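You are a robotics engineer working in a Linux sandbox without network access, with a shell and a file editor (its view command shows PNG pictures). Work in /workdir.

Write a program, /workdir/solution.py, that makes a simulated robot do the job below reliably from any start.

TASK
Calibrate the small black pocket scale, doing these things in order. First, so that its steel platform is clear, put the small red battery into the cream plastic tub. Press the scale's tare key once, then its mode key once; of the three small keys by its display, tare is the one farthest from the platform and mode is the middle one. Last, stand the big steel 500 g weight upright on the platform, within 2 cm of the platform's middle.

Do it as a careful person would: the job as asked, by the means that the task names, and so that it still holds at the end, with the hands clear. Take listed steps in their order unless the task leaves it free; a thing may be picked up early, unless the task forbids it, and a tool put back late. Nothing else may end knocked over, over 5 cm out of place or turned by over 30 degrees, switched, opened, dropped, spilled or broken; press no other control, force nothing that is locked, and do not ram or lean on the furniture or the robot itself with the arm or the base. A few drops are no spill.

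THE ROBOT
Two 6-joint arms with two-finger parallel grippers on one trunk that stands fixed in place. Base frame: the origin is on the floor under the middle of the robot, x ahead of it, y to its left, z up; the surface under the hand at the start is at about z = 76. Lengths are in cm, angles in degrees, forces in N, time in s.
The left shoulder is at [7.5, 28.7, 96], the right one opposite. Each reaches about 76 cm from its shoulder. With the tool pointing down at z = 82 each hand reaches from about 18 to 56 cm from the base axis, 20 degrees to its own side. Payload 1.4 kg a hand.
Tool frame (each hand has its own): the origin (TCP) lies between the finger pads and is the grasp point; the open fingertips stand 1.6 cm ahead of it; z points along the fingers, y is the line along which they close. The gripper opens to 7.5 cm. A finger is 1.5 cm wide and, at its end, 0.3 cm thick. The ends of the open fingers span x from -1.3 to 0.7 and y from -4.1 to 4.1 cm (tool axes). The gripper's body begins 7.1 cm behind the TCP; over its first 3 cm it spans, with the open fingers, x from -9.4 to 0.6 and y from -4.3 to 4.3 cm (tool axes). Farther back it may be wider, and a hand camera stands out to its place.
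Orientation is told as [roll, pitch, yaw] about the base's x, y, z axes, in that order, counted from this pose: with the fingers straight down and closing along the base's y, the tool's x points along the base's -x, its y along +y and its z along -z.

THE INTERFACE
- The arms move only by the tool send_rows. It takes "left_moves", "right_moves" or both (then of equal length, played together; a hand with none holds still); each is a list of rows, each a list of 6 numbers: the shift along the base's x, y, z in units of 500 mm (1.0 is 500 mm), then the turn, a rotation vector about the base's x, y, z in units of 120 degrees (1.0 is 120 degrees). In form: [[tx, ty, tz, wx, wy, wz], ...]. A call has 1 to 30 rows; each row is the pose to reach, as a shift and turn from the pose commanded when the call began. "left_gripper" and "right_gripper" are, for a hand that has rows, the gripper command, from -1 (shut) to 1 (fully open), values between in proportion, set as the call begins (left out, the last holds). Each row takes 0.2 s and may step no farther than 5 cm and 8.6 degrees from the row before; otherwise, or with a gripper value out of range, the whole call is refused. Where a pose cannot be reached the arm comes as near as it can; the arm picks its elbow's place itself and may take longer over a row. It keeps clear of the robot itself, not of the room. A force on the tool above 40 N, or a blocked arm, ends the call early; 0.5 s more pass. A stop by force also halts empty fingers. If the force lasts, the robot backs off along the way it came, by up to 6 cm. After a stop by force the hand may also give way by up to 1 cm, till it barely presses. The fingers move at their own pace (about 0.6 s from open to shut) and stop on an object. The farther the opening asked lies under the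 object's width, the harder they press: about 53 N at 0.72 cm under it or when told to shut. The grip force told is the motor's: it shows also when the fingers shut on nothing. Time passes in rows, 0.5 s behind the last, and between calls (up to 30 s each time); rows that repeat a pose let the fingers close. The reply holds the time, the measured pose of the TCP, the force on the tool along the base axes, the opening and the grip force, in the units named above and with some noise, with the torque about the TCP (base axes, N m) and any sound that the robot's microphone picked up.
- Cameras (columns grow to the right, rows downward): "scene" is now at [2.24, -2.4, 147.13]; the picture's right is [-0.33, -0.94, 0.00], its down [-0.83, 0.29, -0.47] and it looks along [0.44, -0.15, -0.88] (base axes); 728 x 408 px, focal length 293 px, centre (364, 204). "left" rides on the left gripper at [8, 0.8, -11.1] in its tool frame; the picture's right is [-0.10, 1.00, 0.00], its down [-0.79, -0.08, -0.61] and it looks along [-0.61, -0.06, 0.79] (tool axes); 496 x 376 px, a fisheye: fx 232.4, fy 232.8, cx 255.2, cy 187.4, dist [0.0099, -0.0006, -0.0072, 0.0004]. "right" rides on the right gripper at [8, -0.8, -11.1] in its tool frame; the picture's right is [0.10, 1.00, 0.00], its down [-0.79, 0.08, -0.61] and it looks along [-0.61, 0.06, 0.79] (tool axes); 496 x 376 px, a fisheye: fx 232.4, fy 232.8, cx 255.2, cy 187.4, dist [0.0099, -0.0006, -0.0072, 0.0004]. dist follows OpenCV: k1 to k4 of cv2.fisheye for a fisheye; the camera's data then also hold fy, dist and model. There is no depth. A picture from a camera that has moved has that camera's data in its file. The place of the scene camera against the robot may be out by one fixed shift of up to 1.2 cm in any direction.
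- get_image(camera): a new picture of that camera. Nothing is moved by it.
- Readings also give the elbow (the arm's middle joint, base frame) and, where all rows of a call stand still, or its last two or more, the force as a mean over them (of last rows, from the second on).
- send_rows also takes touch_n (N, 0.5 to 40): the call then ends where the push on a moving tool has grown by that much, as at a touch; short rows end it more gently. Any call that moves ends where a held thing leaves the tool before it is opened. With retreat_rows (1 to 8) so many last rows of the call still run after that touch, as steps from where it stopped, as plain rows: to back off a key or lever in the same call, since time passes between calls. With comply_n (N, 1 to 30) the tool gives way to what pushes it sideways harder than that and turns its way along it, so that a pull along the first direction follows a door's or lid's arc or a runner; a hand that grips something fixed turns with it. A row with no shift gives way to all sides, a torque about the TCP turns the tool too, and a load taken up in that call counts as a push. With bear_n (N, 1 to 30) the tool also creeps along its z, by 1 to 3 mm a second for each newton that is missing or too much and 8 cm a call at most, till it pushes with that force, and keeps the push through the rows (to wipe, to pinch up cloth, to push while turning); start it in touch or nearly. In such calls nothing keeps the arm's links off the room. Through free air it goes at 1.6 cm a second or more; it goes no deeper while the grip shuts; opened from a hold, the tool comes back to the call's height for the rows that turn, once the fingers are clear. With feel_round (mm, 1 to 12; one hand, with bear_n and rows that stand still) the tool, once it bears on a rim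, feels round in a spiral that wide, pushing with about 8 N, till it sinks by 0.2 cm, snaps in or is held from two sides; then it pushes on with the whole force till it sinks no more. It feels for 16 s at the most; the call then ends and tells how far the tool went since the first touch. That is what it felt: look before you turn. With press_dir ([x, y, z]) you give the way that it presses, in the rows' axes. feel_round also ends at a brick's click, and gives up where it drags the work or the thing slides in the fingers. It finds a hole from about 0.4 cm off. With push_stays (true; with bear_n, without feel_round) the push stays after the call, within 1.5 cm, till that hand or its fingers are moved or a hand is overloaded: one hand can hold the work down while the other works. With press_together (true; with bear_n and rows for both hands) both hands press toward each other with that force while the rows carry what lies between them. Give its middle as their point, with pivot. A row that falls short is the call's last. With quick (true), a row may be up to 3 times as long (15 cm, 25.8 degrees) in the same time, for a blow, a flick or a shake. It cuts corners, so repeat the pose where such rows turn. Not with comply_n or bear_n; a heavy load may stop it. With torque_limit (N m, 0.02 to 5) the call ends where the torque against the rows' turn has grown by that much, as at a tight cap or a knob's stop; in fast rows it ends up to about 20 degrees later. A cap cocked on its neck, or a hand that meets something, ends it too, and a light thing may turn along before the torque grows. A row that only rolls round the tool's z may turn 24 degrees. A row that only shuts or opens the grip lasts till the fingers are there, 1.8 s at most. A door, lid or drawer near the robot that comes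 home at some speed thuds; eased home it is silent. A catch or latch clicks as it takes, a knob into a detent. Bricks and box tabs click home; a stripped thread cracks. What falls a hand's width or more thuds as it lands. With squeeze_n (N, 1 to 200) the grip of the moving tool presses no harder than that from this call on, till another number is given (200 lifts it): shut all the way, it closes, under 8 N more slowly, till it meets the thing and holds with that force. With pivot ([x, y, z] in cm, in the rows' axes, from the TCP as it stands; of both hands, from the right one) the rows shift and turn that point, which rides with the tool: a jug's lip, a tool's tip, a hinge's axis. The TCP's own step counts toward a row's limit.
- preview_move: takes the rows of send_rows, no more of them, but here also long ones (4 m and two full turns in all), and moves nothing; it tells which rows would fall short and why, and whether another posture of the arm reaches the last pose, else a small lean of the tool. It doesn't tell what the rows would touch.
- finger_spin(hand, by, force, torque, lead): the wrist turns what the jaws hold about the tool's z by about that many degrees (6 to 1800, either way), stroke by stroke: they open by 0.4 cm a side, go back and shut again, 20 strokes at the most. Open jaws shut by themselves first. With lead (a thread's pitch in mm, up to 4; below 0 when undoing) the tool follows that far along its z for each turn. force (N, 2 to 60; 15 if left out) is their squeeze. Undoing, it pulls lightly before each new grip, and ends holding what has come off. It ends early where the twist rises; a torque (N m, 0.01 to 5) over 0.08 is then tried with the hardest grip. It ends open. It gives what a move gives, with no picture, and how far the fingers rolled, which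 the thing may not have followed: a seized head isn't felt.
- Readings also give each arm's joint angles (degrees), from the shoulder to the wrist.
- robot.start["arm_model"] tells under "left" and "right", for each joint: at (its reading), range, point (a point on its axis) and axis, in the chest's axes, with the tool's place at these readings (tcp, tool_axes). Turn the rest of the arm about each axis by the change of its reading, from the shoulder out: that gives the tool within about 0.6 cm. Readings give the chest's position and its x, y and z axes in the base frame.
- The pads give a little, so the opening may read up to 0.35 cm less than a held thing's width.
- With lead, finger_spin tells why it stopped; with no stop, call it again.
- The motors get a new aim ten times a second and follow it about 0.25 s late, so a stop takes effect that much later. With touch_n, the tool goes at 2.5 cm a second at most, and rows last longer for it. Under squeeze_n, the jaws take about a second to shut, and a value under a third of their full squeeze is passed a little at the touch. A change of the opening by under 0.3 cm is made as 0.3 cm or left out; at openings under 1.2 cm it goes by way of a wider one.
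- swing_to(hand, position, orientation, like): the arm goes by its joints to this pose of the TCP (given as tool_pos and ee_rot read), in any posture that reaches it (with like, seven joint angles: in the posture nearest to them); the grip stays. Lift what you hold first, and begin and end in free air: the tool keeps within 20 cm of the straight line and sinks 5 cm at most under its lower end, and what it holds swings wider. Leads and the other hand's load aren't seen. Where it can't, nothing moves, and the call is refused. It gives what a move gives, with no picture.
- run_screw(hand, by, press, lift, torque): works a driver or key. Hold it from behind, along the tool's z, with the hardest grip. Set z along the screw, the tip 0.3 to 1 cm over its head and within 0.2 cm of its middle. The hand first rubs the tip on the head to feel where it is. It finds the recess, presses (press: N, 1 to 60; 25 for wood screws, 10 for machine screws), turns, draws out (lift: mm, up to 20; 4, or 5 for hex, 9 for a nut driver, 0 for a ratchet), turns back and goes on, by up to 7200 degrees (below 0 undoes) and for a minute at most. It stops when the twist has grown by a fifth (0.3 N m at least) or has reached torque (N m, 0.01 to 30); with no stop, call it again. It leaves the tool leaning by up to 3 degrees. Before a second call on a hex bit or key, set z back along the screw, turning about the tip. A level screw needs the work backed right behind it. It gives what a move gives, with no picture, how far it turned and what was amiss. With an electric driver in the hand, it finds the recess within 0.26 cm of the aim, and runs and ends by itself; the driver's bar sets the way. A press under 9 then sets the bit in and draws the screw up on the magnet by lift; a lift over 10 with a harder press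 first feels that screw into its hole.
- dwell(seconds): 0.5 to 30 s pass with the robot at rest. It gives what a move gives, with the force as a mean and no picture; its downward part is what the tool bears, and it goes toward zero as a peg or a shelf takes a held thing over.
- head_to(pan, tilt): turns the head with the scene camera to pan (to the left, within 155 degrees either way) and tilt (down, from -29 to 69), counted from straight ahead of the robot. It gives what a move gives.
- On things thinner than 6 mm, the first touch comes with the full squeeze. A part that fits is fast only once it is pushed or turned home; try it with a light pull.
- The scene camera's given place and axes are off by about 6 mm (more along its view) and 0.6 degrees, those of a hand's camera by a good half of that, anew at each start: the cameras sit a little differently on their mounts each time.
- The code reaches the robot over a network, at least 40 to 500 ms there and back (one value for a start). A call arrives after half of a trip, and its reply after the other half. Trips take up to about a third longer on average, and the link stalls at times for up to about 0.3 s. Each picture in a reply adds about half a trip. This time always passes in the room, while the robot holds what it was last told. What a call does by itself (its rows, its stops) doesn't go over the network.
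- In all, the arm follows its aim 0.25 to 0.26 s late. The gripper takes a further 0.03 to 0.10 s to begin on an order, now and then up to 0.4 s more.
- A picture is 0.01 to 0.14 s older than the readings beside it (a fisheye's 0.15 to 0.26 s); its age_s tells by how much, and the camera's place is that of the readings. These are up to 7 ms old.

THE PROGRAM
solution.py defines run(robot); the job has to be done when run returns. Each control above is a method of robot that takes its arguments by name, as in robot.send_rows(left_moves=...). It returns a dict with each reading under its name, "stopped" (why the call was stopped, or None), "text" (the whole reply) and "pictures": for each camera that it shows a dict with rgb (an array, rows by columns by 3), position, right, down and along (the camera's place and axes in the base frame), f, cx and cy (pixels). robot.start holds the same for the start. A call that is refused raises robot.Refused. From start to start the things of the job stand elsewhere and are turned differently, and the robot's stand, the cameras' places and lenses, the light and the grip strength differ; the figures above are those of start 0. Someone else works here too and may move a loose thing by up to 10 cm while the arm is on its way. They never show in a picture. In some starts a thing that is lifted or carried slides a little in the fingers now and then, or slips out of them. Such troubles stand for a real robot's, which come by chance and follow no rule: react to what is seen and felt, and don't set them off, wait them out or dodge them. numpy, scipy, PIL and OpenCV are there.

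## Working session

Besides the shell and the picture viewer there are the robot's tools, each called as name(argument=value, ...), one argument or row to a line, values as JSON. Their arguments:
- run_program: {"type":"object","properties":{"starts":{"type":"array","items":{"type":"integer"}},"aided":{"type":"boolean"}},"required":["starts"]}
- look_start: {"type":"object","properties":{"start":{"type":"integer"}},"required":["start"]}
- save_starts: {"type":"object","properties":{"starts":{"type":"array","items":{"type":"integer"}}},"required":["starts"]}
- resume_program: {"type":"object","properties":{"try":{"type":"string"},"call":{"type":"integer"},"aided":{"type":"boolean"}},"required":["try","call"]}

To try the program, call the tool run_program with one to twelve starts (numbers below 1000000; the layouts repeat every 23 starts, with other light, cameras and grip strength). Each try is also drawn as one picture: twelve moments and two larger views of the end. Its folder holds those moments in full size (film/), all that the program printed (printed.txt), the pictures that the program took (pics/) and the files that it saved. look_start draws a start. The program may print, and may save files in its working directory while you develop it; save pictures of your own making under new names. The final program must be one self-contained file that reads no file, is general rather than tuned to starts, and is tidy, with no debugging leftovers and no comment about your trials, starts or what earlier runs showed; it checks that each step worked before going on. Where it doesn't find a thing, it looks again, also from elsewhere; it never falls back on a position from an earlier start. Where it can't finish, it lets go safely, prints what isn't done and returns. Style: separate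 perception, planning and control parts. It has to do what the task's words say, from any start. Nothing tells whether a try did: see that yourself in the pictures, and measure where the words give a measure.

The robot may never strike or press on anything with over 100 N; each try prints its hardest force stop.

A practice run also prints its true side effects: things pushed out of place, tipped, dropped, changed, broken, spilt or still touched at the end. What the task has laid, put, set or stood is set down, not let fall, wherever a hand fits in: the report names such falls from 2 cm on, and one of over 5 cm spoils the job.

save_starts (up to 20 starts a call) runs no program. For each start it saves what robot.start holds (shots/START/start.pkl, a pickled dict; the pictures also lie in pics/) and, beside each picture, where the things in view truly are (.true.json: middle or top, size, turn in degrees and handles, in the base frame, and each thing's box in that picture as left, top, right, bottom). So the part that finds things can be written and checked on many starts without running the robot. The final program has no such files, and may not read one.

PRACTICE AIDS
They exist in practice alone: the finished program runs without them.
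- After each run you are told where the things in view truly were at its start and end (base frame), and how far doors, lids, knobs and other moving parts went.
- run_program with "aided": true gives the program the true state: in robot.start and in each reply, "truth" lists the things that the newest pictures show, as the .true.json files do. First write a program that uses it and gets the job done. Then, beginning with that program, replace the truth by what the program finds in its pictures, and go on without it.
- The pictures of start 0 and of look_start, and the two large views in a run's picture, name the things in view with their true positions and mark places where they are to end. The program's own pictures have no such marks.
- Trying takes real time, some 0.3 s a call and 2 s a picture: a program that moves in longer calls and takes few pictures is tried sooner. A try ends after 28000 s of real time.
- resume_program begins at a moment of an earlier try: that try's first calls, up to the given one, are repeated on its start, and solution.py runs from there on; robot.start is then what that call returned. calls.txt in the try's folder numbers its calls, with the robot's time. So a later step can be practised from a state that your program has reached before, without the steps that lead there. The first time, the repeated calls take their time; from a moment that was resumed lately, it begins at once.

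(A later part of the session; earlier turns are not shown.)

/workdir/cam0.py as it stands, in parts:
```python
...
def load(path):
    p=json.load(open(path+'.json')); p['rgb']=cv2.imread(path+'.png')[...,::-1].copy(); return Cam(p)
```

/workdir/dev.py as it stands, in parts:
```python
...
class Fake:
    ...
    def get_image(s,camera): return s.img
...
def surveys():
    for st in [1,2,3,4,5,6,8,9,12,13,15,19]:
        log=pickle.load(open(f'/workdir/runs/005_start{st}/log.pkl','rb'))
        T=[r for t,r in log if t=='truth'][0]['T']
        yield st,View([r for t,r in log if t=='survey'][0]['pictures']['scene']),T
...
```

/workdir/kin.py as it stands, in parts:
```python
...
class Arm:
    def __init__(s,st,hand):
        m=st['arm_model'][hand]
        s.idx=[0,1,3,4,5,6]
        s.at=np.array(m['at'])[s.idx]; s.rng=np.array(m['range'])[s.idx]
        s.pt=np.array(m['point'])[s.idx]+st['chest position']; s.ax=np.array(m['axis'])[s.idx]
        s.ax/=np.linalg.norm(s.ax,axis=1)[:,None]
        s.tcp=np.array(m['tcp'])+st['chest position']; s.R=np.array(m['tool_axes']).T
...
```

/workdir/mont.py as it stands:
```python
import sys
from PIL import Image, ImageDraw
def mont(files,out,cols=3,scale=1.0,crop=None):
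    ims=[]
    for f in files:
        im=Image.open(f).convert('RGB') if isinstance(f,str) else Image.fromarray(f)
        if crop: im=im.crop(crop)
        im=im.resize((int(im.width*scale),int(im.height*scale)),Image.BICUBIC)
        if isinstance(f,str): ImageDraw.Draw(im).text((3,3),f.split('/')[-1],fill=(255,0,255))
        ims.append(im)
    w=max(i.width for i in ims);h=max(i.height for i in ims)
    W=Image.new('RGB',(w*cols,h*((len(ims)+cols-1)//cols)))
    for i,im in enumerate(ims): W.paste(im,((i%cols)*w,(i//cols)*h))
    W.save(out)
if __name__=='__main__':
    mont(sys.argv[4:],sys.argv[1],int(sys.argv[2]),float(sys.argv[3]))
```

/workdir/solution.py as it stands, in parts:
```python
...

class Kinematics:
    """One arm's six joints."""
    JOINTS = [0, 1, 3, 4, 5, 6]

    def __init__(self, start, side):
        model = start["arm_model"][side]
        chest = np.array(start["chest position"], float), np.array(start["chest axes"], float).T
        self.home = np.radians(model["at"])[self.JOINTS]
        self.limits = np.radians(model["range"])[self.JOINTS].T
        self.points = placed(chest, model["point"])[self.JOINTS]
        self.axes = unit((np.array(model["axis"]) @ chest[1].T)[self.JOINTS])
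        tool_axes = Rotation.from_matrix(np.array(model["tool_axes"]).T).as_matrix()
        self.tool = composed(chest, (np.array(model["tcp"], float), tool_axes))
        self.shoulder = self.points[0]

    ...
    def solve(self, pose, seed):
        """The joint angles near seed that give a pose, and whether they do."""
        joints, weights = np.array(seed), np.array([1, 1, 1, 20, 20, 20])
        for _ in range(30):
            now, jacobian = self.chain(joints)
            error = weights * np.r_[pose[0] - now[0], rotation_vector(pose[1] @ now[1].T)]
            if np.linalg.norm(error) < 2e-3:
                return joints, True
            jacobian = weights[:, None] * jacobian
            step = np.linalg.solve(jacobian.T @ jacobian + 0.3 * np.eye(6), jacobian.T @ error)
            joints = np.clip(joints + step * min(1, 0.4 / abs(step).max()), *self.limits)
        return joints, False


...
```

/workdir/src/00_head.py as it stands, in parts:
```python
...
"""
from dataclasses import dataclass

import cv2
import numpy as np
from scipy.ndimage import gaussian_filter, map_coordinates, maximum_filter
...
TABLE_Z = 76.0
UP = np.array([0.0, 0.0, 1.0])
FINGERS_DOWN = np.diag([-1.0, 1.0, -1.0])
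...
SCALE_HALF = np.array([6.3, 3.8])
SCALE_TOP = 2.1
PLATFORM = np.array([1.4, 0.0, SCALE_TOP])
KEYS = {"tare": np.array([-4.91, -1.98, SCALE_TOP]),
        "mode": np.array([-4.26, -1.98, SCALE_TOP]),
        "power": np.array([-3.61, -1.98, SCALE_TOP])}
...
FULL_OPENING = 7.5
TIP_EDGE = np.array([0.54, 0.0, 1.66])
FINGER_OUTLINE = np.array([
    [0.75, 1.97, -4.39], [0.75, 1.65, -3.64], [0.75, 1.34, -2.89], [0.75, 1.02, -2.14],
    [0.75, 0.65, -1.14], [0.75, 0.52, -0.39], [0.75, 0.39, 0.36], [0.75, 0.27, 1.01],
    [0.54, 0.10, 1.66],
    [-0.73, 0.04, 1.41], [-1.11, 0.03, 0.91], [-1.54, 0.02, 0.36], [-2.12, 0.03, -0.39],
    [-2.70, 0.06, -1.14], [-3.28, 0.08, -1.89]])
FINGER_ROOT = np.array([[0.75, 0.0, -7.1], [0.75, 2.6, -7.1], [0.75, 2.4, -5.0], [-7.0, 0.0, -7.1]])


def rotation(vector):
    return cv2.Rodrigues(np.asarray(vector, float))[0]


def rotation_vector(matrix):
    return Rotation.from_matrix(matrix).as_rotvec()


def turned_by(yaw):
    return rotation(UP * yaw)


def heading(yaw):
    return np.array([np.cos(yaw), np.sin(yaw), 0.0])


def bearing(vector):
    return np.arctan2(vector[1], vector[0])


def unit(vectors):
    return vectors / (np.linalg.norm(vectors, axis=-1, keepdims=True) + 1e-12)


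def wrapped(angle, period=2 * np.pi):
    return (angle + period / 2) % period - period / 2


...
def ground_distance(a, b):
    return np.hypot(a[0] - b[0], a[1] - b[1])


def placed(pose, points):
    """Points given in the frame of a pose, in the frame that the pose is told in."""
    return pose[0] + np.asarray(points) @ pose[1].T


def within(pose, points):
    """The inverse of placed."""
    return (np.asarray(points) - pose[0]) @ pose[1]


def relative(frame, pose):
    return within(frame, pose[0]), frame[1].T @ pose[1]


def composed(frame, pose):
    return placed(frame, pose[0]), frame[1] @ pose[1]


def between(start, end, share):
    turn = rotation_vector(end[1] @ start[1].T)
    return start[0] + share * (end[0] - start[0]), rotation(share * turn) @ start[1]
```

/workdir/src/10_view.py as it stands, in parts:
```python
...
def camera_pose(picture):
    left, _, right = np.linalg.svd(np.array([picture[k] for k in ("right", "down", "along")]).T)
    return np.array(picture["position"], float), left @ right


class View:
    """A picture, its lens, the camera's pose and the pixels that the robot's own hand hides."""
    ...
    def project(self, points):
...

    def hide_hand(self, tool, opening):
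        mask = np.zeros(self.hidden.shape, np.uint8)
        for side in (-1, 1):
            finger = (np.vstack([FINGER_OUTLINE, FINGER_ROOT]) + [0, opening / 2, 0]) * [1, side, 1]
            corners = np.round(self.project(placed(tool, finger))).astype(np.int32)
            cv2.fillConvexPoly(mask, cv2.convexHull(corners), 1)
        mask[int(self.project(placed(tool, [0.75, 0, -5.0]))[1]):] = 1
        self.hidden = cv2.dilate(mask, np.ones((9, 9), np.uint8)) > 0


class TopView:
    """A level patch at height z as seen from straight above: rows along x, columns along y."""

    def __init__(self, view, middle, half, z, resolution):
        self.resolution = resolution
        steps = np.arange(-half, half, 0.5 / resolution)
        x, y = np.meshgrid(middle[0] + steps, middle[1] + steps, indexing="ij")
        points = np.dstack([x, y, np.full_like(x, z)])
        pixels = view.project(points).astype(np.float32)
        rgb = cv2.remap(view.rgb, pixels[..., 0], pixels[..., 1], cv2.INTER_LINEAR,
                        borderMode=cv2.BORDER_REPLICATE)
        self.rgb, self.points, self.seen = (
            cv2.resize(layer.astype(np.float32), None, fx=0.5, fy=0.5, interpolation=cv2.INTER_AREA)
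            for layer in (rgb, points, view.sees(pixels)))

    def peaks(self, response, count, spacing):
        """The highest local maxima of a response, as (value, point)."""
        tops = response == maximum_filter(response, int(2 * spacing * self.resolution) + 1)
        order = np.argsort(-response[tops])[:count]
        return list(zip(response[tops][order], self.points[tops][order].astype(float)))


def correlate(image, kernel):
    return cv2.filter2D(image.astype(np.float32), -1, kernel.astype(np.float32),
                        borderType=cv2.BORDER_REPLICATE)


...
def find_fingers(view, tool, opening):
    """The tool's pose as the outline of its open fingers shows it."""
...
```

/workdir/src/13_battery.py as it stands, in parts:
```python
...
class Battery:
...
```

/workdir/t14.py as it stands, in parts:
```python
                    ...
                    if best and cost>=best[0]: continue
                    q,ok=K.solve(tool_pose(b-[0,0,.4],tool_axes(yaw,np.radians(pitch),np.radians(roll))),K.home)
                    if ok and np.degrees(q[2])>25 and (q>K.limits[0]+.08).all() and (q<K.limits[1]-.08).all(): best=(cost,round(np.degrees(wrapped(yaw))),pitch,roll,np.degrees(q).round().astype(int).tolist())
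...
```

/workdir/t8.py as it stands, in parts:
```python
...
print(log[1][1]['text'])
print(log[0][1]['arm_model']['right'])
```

```bash
cd /workdir; cp -r src src_ctx2
python - <<'E'
import re
p='src/00_head.py'; s=open(p).read()
s=s.replace('''FINGER_ROOT = np.array([[0.75, 0.0, -7.1], [0.75, 2.6, -7.1], [0.75, 2.4, -5.0], [-7.0, 0.0, -7.1]])
''','''FINGER_ROOT = np.array([[0.75, 0.0, -7.1], [0.75, 2.6, -7.1], [0.75, 2.4, -5.0], [-7.0, 0.0, -7.1]])
CUBE = np.array(list(product((-1.0, 0.0, 1.0), repeat=3)))
GRIPPER_BODY = [-4.4, 0.0, -8.6] + CUBE * [5.0, 4.3, 1.5]
CAMERA_BODY = [8.5, 0.0, -11.8] + CUBE * [2.2, 3.0, 2.2]


class Trouble(Exception):
    """Something did not go as planned."""
''')
s=s.replace('''from dataclasses import dataclass
''','''from dataclasses import dataclass
from functools import partial
from itertools import product
''')
s=s[:s.index('def between(')]+'''def raised(pose, height):
    return pose[0] + height * UP, pose[1]


def finger_points(opening):
    """The corners of the two fingers, in the tool's frame."""
    finger = np.vstack([FINGER_OUTLINE, FINGER_ROOT]) + [0, opening / 2, 0]
    return finger, finger * [1, -1, 1]


def hand_points(opening):
    return np.vstack([*finger_points(opening), GRIPPER_BODY, CAMERA_BODY])


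'''
open(p,'w').write(s)

p='src/10_view.py'; s=open(p).read()
a=s.index('    def hide_hand('); b=s.index('class TopView')
s=s[:a]+'''    def hide(self, points, margin=4):
        """Count as hidden what lies behind the convex body with these corners."""
        mask = np.zeros(self.hidden.shape, np.uint8)
        corners = np.round(np.clip(self.project(points), -1e4, 1e4)).astype(np.int32)
        cv2.fillConvexPoly(mask, cv2.convexHull(corners), 1)
        self.hidden |= cv2.dilate(mask, np.ones((2 * margin + 1,) * 2, np.uint8)) > 0

    def hide_own_hand(self, tool, opening):
        for finger in finger_points(opening):
            self.hide(placed(tool, finger))
        self.hidden[int(self.project(placed(tool, [0.75, 0, -5.0]))[1]) - 4:] = True


'''+s[b:]
a=s.index('    def peaks('); b=s.index('def correlate')
s=s[:a].rstrip()+'\n\n\n'+s[b:]
open(p,'w').write(s)
E
cat > src/20_kin.py <<'E'
# ----------------------------------------------------------------------------------------------
# Planning: how the hand should stand for each piece of work
# ----------------------------------------------------------------------------------------------

class Kinematics:
    """One arm's six joints: turn and lift of the shoulder, elbow, and three in the wrist."""
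    JOINTS = [0, 1, 3, 4, 5, 6]
    COMFORT = np.radians([20, 20, 40, 20, 25, 20])

    def __init__(self, start, side):
        model = start["arm_model"][side]
        chest = np.array(start["chest position"], float), np.array(start["chest axes"], float).T
        self.home = np.radians(model["at"])[self.JOINTS]
        self.limits = np.radians(model["range"])[self.JOINTS].T
        self.points = placed(chest, model["point"])[self.JOINTS]
        self.axes = unit((np.array(model["axis"]) @ chest[1].T)[self.JOINTS])
        tool_axes = Rotation.from_matrix(np.array(model["tool_axes"]).T).as_matrix()
        self.tool = composed(chest, (np.array(model["tcp"], float), tool_axes))
        self.shoulder = self.points[0]

    def chain(self, joints):
        """The tool's pose, a point on each joint's axis, and these axes."""
        link, points, axes = (np.zeros(3), np.eye(3)), [], []
        for point, axis, angle in zip(self.points, self.axes, joints - self.home):
            points.append(placed(link, point))
            axes.append(link[1] @ axis)
            turn = rotation(axis * angle)
            link = composed(link, (point - turn @ point, turn))
        return composed(link, self.tool), np.array(points), np.array(axes)

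    def pose(self, joints):
        return self.chain(joints)[0]

    def solve(self, pose, seed):
        """The joint angles near seed that give a pose, and whether they do."""
        joints, weight = np.array(seed), 20
        for _ in range(30):
            tool, points, axes = self.chain(joints)
            error = np.r_[pose[0] - tool[0], weight * rotation_vector(pose[1] @ tool[1].T)]
            if np.linalg.norm(error) < 2e-3:
                return joints, True
            slope = np.c_[np.cross(axes, tool[0] - points), weight * axes]
            step = np.linalg.solve(slope @ slope.T + 0.3 * np.eye(6), slope @ error)
            joints = np.clip(joints + step * min(1, 0.4 / abs(step).max()), *self.limits)
        return joints, False

    def reach(self, pose):
        """As solve, but from a plain posture that faces the pose."""
        seed = self.home * [1, 1, 1, 1, 1, 0]
        turn = bearing(pose[0] - self.shoulder) - bearing(self.points[3] - self.shoulder)
        seed[0] += self.axes[0, 2] * wrapped(turn)
        return self.solve(pose, seed)

    def strain(self, pose):
        """Grows as a pose takes the joints near their limits, and is infinite out of reach."""
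        joints, reached = self.reach(pose)
        margins = np.minimum(joints - self.limits[0], self.limits[1] - joints)
        return 4 * (np.maximum(1 - margins / self.COMFORT, 0) ** 2).sum() if reached else np.inf


@dataclass
class Obstacle:
    """An upright box with rounded corners; with no half lengths, a cylinder."""
    pose: tuple
    radius: float
    height: float
    half: tuple = (0.0, 0.0)

    def distance(self, points):
        local = within(self.pose, points)
        beside = np.linalg.norm(np.maximum(abs(local[:, :2]) - self.half, 0), axis=1) - self.radius
        return np.maximum(beside, local[:, 2] - self.height).min()


def clearance(points, obstacles):
    return min((obstacle.distance(points) for obstacle in obstacles), default=np.inf)


@dataclass
class Posture:
    """Fingers that lean by pitch towards the heading yaw, and by roll to its left."""
    yaw: float
    pitch: float
    roll: float
    cost: float

    @property
    def axes(self):
        lean = rotation([self.roll, 0, 0]) @ rotation([0, -self.pitch, 0])
        return turned_by(self.yaw) @ lean @ FINGERS_DOWN

    def pose(self, place, tool_point=TIP_EDGE):
        """The tool's pose that puts one of its points at a place."""
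        return place - self.axes @ tool_point, self.axes


def postures(yaw, turns, pitches, rolls=None):
    """Every mix of some angles, each of which is given as {degrees: cost}."""
    return [Posture(yaw + np.radians(turn), np.radians(pitch), np.radians(roll), a + b + c)
            for (turn, a), (pitch, b), (roll, c)
            in product(turns.items(), pitches.items(), (rolls or {0: 0}).items())]


def best_posture(kinematics, choices, place, rise, opening, obstacles):
    """The cheapest posture for working at a place and rising from it, with its full cost."""
    best = replace(choices[0], cost=np.inf)
    stretch = ground_distance(place, kinematics.shoulder) / 20
    for choice in sorted(choices, key=lambda posture: posture.cost):
        pose = choice.pose(place)
        crowding = max(2.0 - clearance(placed(pose, hand_points(opening)), obstacles), 0)
        cost = choice.cost + stretch + 2 * crowding ** 2
        if cost < best.cost:
            cost += max(kinematics.strain(raised(pose, height)) for height in (0, rise))
            best = min(best, replace(choice, cost=cost), key=lambda posture: posture.cost)
    return best


FREE_TURNS = {turn: abs(turn) / 100 for turn in range(-90, 91, 15)}


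def battery_posture(kinematics, battery, obstacles):
    """Fingers that close across the battery, from either end."""
    choices = postures(bearing(battery.axis), {0: 0, 180: 0},
                       {10: 0, 0: 0.3, 18: 0.2, 26: 0.6, 34: 1.5, -10: 1.5},
                       {0: 0, -8: 1.2, 8: 1.2, -16: 3, 16: 3})
    return best_posture(kinematics, choices, battery.middle, HOVER, BATTERY_OPENING, obstacles)


def tub_posture(kinematics, tub, obstacles):
    """The wedge of the fingers upright, as it fits best into the tub."""
    choices = postures(bearing(tub - kinematics.shoulder), FREE_TURNS, {22: 0, 15: 0.5, 29: 0.5, 8: 1.5, 36: 1.5})
    return best_posture(kinematics, choices, tub + TUB_RELEASE * UP, TUB_VIEW, BATTERY_OPENING, obstacles)


def key_posture(kinematics, scale, obstacles):
    """Shut fingers that lean along the row of keys, so that only one narrow edge touches."""
    choices = postures(bearing(scale[1][:, 0]), {0: 0, -12: 0.6, 12: 0.6, -24: 2, 24: 2, 180: 0.5},
                       {30: 0, 24: 0.7, 36: 0.7})
    return best_posture(kinematics, choices, placed(scale, KEYS["mode"]), HOVER, 0.0, obstacles)


def weight_postures(kinematics, weight, scale, obstacles):
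    """Postures for taking the weight and for setting it down; they lean alike to keep it upright."""
    platform, pairs = placed(scale, PLATFORM), []
    for pitch, cost in {20: 0, 12: 0.3, 27: 0.3, 34: 0.8}.items():
        taking = postures(bearing(weight - kinematics.shoulder), FREE_TURNS, {pitch: cost})
        setting = postures(bearing(scale[1][:, 0]), {**FREE_TURNS, 180: 1.0}, {pitch: 0})
        pairs.append((
            best_posture(kinematics, taking, weight + WEIGHT_GRIP * UP, HOVER, WEIGHT_OPENING,
                         obstacles + [scale_obstacle(scale)]),
            best_posture(kinematics, setting, platform + WEIGHT_GRIP * UP, HOVER, WEIGHT_OPENING, obstacles)))
    return min(pairs, key=lambda pair: pair[0].cost + pair[1].cost)


def scale_obstacle(scale):
    return Obstacle(scale, 1.0, SCALE_TOP, SCALE_HALF - 1.0)


E
python - <<'E'
p='/workdir/src/20_kin.py'; s=open(p).read()
s=s.replace('''class Kinematics:
''','''HOVER = 9.0                # how far above its work a hand waits and travels
BATTERY_OPENING, WEIGHT_OPENING = 2.6, 6.6
BATTERY_GRIP = 0.25        # the height of the fingertips' edge above the battery's underside
WEIGHT_GRIP = 1.6          # and above the weight's foot
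TUB_RELEASE = 1.6          # and above the table, as the battery is let go in the tub
TUB_VIEW = 16.0            # from this much higher, the hand's camera sees the tub's floor
KEY_EDGE = np.array([0.82, 0.0, 1.50])    # tool frame: where leaning fingers touch a key


class Kinematics:
''',1)
open(p,'w').write(s)
p='/workdir/src/00_head.py'; s=open(p).read()
s=s.replace('import dataclass','import dataclass, replace')
open(p,'w').write(s)
E
cat > src/30_hand.py <<'E'
# ----------------------------------------------------------------------------------------------
# Control: one arm
# ----------------------------------------------------------------------------------------------

class Hand:
    """One arm with its gripper and camera.

    The joints read a few degrees off: every close sight of the level scale corrects these offsets,
    and all poses here are the corrected ones. Friction holds each joint behind its command by up to
    its dead band, so the rows that are sent lead each joint by as much.
    """
    DEAD_BAND = np.radians([0.25, 0.9, 0.55, 0.45, 0.2, 0.2])
    STIFFNESS = np.array([8000, 8000, 8000, 3000, 1500, 1500])    # N cm per radian
    OFFSET_SHARE = np.array([0.0, 0.4, 0.5, 1.0, 1.0, 0.0])
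    SHOULDER, FINE_JOINTS = 1, [1, 3, 4]
    ROW_SHIFT, ROW_TURN = 2.0, np.radians(4.0)

    def __init__(self, robot, side):
        self.robot, self.side = robot, side
        self.kinematics = Kinematics(robot.start, side)
        self.offsets, self.lead = np.zeros(6), np.zeros(6)
        self.clicks = 0
        self._read(robot.start)
        self.read_mount = relative(self.pose, camera_pose(robot.start["pictures"][side]))
        self.mount, self.mount_checked = self.read_mount, False

    @property
    def pose(self):
        return self.kinematics.pose(self.joints + self.offsets)

    def _read(self, reply):
        angles = Rotation.from_euler("xyz", reply[f"{self.side}_ee_rot"], degrees=True)
        pose = np.array(reply[f"{self.side}_tool_pos"], float), angles.as_matrix() @ FINGERS_DOWN
        seed = np.radians(reply[f"{self.side}_joint angles"])[Kinematics.JOINTS]
        self.joints = self.kinematics.solve(pose, seed)[0]
        self.opening = reply[f"{self.side}_width"]
        self.clicks += "click" in str(reply.get("heard"))

    def _send(self, commands, **options):
        """Play commands that are given as joint angles, and rest at the last."""
        start, rows = self.kinematics.pose(self.joints + self.lead), []
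        for command in [*commands, commands[-1]]:
            position, axes = self.kinematics.pose(command)
            turn = np.degrees(rotation_vector(axes @ start[1].T))
            rows.append(np.r_[(position - start[0]) / 50, turn / 120].tolist())
        try:
            reply = self.robot.send_rows(**{f"{self.side}_moves": rows}, **options)
        except self.robot.Refused as refusal:
            raise Trouble(f"a move was refused: {refusal}") from refusal
        self._read(reply)
        self.lead = np.zeros(6) if reply["stopped"] else commands[-1] - self.joints
        if reply["stopped"]:
            raise Trouble(f"the {self.side} arm was stopped: {reply['stopped']}")

    def _follow(self, path, lead):
        """Take the joints along a path, each led by its dead band."""
        before, commands = self.joints, []
        for last, joints in zip([before, *path], path):
            lead = np.clip(lead + 20 * (joints - last), -self.DEAD_BAND, self.DEAD_BAND)
            commands.append(joints + lead)
        self._send(commands)
        dragged = (abs(lead) >= self.DEAD_BAND) & ((self.joints - before) * np.sign(lead) > 1e-3)
        self.lead = np.where(dragged, lead, np.clip(self.lead, -self.DEAD_BAND, self.DEAD_BAND))

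    def move(self, target, step=ROW_SHIFT):
        """Go straight to a pose, setting off and arriving gently."""
        start, first = self.pose, self.joints + self.offsets
        last, reached = self.kinematics.reach(target)
        if not reached:
            raise Trouble(f"the {self.side} hand cannot reach {np.round(target[0]).tolist()}")
        turn = max(abs(last - first).max(), np.linalg.norm(rotation_vector(target[1] @ start[1].T)))
        count = int(max(np.linalg.norm(target[0] - start[0]) / step, turn / self.ROW_TURN)) + 2
        path = []
        for share in (1 - np.cos(np.linspace(0, np.pi, count + 1)[1:])) / 2:
            seed = first + share * (last - first)
            pose = start[0] + share * (target[0] - start[0]), self.kinematics.pose(seed)[1]
            path.append(self.kinematics.solve(pose, seed)[0] - self.offsets)
        for part in np.array_split(path, -(-count // 29)):
            self._follow(part, self.lead)

    def rise(self, z, step=ROW_SHIFT):
        """Go straight up till the fingertips are at least at this height."""
        missing = z - placed(self.pose, TIP_EDGE)[2]
        if missing > 0.3:
            self.move(raised(self.pose, missing), step)

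    def levers(self, point):
        """How a point that rides on the hand shifts for a turn of each joint."""
        _, points, axes = self.kinematics.chain(self.joints + self.offsets)
        return np.cross(axes, point - points)

    def sinking_way(self, point):
        """How a point shifts for each cm that it sinks by the shoulder alone."""
        lever = self.levers(point)[self.SHOULDER]
        return lever / -lever[2]

    def nudge(self, point, shift):
        """Shift a point finely. The fewer joints have to break loose for it, the truer it goes."""
        levers, change = self.levers(point), np.zeros(6)
        change[self.FINE_JOINTS] = np.linalg.solve(levers[self.FINE_JOINTS].T, shift)
        change[abs(change) * np.linalg.norm(levers, axis=1) < 0.03] = 0
        self._follow([self.joints + share * change for share in (0.3, 0.7, 1.0)],
                     np.sign(change) * self.DEAD_BAND)

    def bear(self, point, newtons):
        """Press down harder at a point that is in touch, without pushing it sideways."""
        change = -newtons * self.levers(point)[:, 2] / self.STIFFNESS
        shares = np.linspace(0, 1, int(abs(newtons) / 3) + 3)[1:]
        self._send([self.joints + self.lead + share * change for share in shares])

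    def lower_till_borne(self, free, most):
        """Sink in small steps till the hand no longer follows. The first cm are known to be free."""
        floor = self.pose[0][2] - most
        if free > 0:
            self.move(raised(self.pose, -free), step=0.7)
        stalled = 0
        while stalled < 2:
            before = self.pose
            if before[0][2] < floor:
                raise Trouble("the hand met nothing where it should have")
            joints = self.kinematics.solve(raised(before, -0.4), self.joints + self.offsets)[0] - self.offsets
            self._send([self.joints + self.lead + share * (joints - self.joints) for share in (0.3, 0.7, 1.0)])
            stalled = stalled + 1 if before[0][2] - self.pose[0][2] < 0.15 else 0

    def grip(self, opening, squeeze=200):
        command = float(np.clip(2 * opening / FULL_OPENING - 1, -1, 1))
        self._send([self.joints + self.lead] * 4, squeeze_n=squeeze, **{f"{self.side}_gripper": command})

    def look(self):
        """A picture from this hand. The first with open fingers shows how the camera really sits."""
        picture = self.robot.get_image(camera=self.side)["pictures"][self.side]
        tool = composed(camera_pose(picture), relative(self.read_mount, (np.zeros(3), np.eye(3))))
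        self.joints = self.kinematics.solve(tool, self.joints)[0]
        view = View(picture, composed(self.pose, self.mount))
        if not self.mount_checked and self.opening > FULL_OPENING - 0.3:
            fingers = find_fingers(view, self.pose, self.opening)
            if fingers.score > 0.8:
                self.mount, self.mount_checked = relative(fingers.pose, view.pose), True
                view.pose = composed(self.pose, self.mount)
        view.hide_own_hand(self.pose, self.opening)
        return view

    def hide_in(self, view):
        """Mark what this arm hides from the head's camera."""
        tool, points, _ = self.kinematics.chain(self.joints + self.offsets)
        view.hide(placed(tool, np.vstack([*finger_points(self.opening), GRIPPER_BODY])), 1)
        view.hide(placed(tool, CAMERA_BODY), 1)
        for ends in zip(points[1:], [*points[2:], placed(tool, GRIPPER_BODY.mean(0))]):
            view.hide(np.vstack([end + 2.5 * CUBE for end in ends]), 1)

    def level(self, view, scale):
        """Correct the joints' offsets so that the scale stands level on the table in this view."""
        seen = relative(self.pose, scale)
        for _ in range(2):
            tool, _, axes = self.kinematics.chain(self.joints + self.offsets)
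            scale = composed(tool, seen)
            platform, normal = placed(scale, PLATFORM), scale[1][:, 2]
            slope = np.c_[np.cross(axes, normal)[:, :2], self.levers(platform)[:, 2]].T
            error = np.r_[-normal[:2], TABLE_Z + SCALE_TOP - platform[2]]
            self.offsets += self.OFFSET_SHARE * (np.linalg.pinv(slope * self.OFFSET_SHARE) @ error)
        view.pose = composed(self.pose, self.mount)
        return composed(self.pose, seen)


E
cat > t20.py <<'E'
exec(open('dev.py').read())
import json
for st in range(23):
    S=pickle.load(open(f'shots/{st}/start.pkl','rb'))
    T={}
    for f in sorted(glob.glob(f'shots/{st}/pics/*.true.json')):
        j=json.load(open(f)); j=j if isinstance(j,list) else j.get('things',j)
        for t in j: T[t['name']]=t
    try:
        sc=T['pocket scale']; scale=(np.array(sc['centre'][:2]+[76.]),turned_by(np.radians(sc['yaw']+90)))
        tub=np.array(T['spent battery tub']['centre'][:2]+[76.]); w=np.array(T['calibration weight']['centre'][:2]+[76.])
        b=Battery(np.array(T['battery']['centre']),heading(np.radians(T['battery']['yaw'])),0,True)
    except KeyError as e: print(st,'missing',e); continue
    ot,ow=Obstacle((tub,np.eye(3)),3.6,6),Obstacle((w,np.eye(3)),1.9,6.6)
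    t=time.time(); out=[]
    f=lambda p:'%4d/%2d/%d=%.1f'%(np.degrees(wrapped(p.yaw)),round(np.degrees(p.pitch)),round(np.degrees(p.roll)),p.cost)
    K={h:Kinematics(S,h) for h in ('left','right')}
    for name,fn in (('B',lambda k:(battery_posture(k,b,[ot,ow]),tub_posture(k,tub,[ow]))),('K',lambda k:(key_posture(k,scale,[ot,ow]),)),('W',lambda k:weight_postures(k,w,scale,[ot]))):
        r=sorted(((sum(p.cost for p in ps),h,ps) for h in K for ps in [fn(K[h])]),key=lambda x:x[0])
        out.append(name+r[0][1][0]+' '.join(f(p) for p in r[0][2])+'(%.1f)'%r[1][0])
    print(st,*out,'%.1fs'%(time.time()-t))
E
python t20.py
```

```text
0 Bl -86/18/0=2.7  -15/22/0=1.8(inf) Kr   0/30/0=1.8(2.3) Wr  29/20/0=1.6    0/20/0=2.1(5.1) 2.3s
1 Bl  22/18/0=2.8  -30/22/0=1.9(5.6) Kr   0/30/0=2.2(2.3) Wr  23/20/0=2.1    0/20/0=2.5(5.8) 1.1s
2 Bl -49/18/0=2.7  -14/22/0=2.1(inf) Kr   0/30/0=2.4(2.5) Wr  28/27/0=2.6    0/27/0=2.7(5.7) 3.1s
3 Bl -18/18/0=2.7  -30/22/0=2.0(6.4) Kr   0/30/0=2.4(2.5) Wr   6/20/0=1.9   15/20/0=3.0(inf) 2.6s
4 Br -61/10/0=1.3   29/22/0=2.1(10.1) Kr -45/30/0=1.7(3.8) Wr -37/12/0=1.6  -45/12/0=1.5(inf) 3.7s
5 Bl -34/10/0=2.2    5/22/0=2.0(inf) Kl   0/30/0=2.1(2.3) Wr  32/20/0=1.6   15/20/0=2.8(4.8) 2.0s
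6 Bl-102/26/0=3.2  -13/22/0=1.6(inf) Kr   0/30/0=2.2(2.3) Wr  10/20/0=1.5    0/20/0=2.5(7.2) 3.6s
7 Bl -77/18/0=2.6  -34/22/0=1.5(5.6) Kr   0/30/0=2.2(2.3) Wr  16/20/0=2.0    0/20/0=2.5(inf) 2.0s
8 Bl   0/10/0=inf    0/22/0=1.8(inf) Kr   0/30/0=2.2(2.3) Wr  25/20/0=2.0    0/20/0=2.5(5.5) 4.2s
9 Bl -70/26/0=3.2  -13/22/0=2.3(inf) Kr   0/30/0=2.4(2.5) Wr  17/20/0=2.1   15/20/0=3.0(inf) 3.6s
10 Bl   6/18/0=2.7  -15/22/0=2.0(inf) Kr   0/30/0=2.0(2.5) Wr  -3/20/0=1.7    0/20/0=2.3(inf) 3.9s
11 Bl -98/10/0=2.2  -36/22/0=1.5(4.8) Kr   0/30/0=2.0(2.1) Wr  29/20/0=1.5    0/20/0=2.3(4.9) 0.5s
12 Bl-117/10/8=3.7  -17/22/0=2.3(inf) Kr   0/30/0=2.2(2.7) Wr   1/20/0=2.4    0/20/0=2.5(inf) 4.6s
13 Bl -22/18/0=2.7  -16/22/0=1.9(inf) Kr   0/30/0=2.2(2.3) Wr  25/20/0=2.3    0/20/0=2.5(6.1) 2.6s
14 Bl   2/18/0=2.6  -24/22/0=1.8(6.1) Kr   0/30/0=2.4(2.5) Wr  14/20/0=2.3   15/20/0=3.0(inf) 1.9s
15 Bl  -6/10/0=2.3  -12/22/0=1.5(inf) Kl   0/30/0=2.1(2.3) Wr  16/20/0=1.8   15/20/0=2.8(6.2) 2.4s
16 Bl  45/10/0=2.5  -17/22/0=1.7(7.7) Kl   0/30/0=2.1(2.3) Wr  17/20/0=2.2   15/20/0=2.8(inf) 2.9s
17 Bl -63/10/0=2.4  -37/22/0=1.9(4.5) Kr   0/30/0=1.8(2.3) Wr   6/20/0=1.6    0/20/0=2.1(inf) 1.7s
18 Bl -17/10/0=2.2  -31/22/0=1.9(5.5) Kr   0/30/0=2.2(2.3) Wr  12/20/0=2.0    0/20/0=2.5(inf) 1.6s
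19 Bl -13/34/0=4.4  -18/22/0=2.1(inf) Kr   0/30/0=2.6(2.7) Wr  16/34/0=3.2    0/34/0=2.9(inf) 5.7s
20 Bl  -3/10/0=2.3  -43/22/0=1.7(4.2) Kr   0/30/0=1.8(2.3) Wr  22/20/0=2.0    0/20/0=2.1(6.1) 0.9s
21 Bl -24/10/0=2.2  -33/22/0=1.6(4.7) Kr   0/30/0=2.0(2.1) Wr  16/20/0=1.8    0/20/0=2.3(6.2) 0.8s
22 Bl -39/10/0=2.1  -28/22/0=1.8(5.3) Kr   0/30/0=2.0(2.1) Wr  19/20/0=1.7    0/20/0=2.3(6.0) 0.9s
```

```bash
cd /workdir; cat > t21.py <<'E'
exec(open('dev.py').read())
import json
st=8
S=pickle.load(open(f'shots/{st}/start.pkl','rb'))
for f in sorted(glob.glob(f'shots/{st}/pics/*.true.json')):
    j=json.load(open(f)); j=j if isinstance(j,list) else j.get('things',j)
    print([(t['name'],t['centre'],t.get('yaw')) for t in j if t['name'] in('battery','pocket scale')])
for st,v,T in surveys():
    if st==8: print(T['battery'],T['pocket scale'])
E
python t21.py
```

```text
[('battery', [44.1, -1.8, 78.6], 60.0), ('pocket scale', [43.5, 0.0, 77.1], -90.0), ('battery', [63.0, -46.2, 76.9], 0.0), ('battery', [63.0, -48.7, 76.9], 0.0), ('battery', [63.0, -53.7, 76.9], 0.0)]
[('battery', [44.1, -1.8, 78.6], 60.0), ('pocket scale', [43.5, 0.0, 77.1], -90.0), ('battery', [63.0, -46.2, 76.9], 0.0), ('battery', [63.0, -48.7, 76.9], 0.0), ('battery', [63.0, -53.7, 76.9], 0.0)]
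[('battery', [44.1, -1.8, 78.6], 60.0), ('pocket scale', [43.5, 0.0, 77.1], -90.0), ('battery', [63.0, -46.2, 76.9], 0.0), ('battery', [63.0, -48.7, 76.9], 0.0), ('battery', [63.0, -53.7, 76.9], 0.0)]
{'name': 'battery', 'centre': [44.1, -1.8, 78.6], 'size': [4.4, 1.0, 1.0], 'yaw': 60.0, 'tilt': 0, 'foot_top_z': [78.1, 79.1]} {'name': 'pocket scale', 'centre': [43.5, 0.0, 77.1], 'size': [7.7, 12.7, 2.1], 'yaw': -90.0, 'tilt': 0, 'foot_top_z': [76.0, 78.1]}
```

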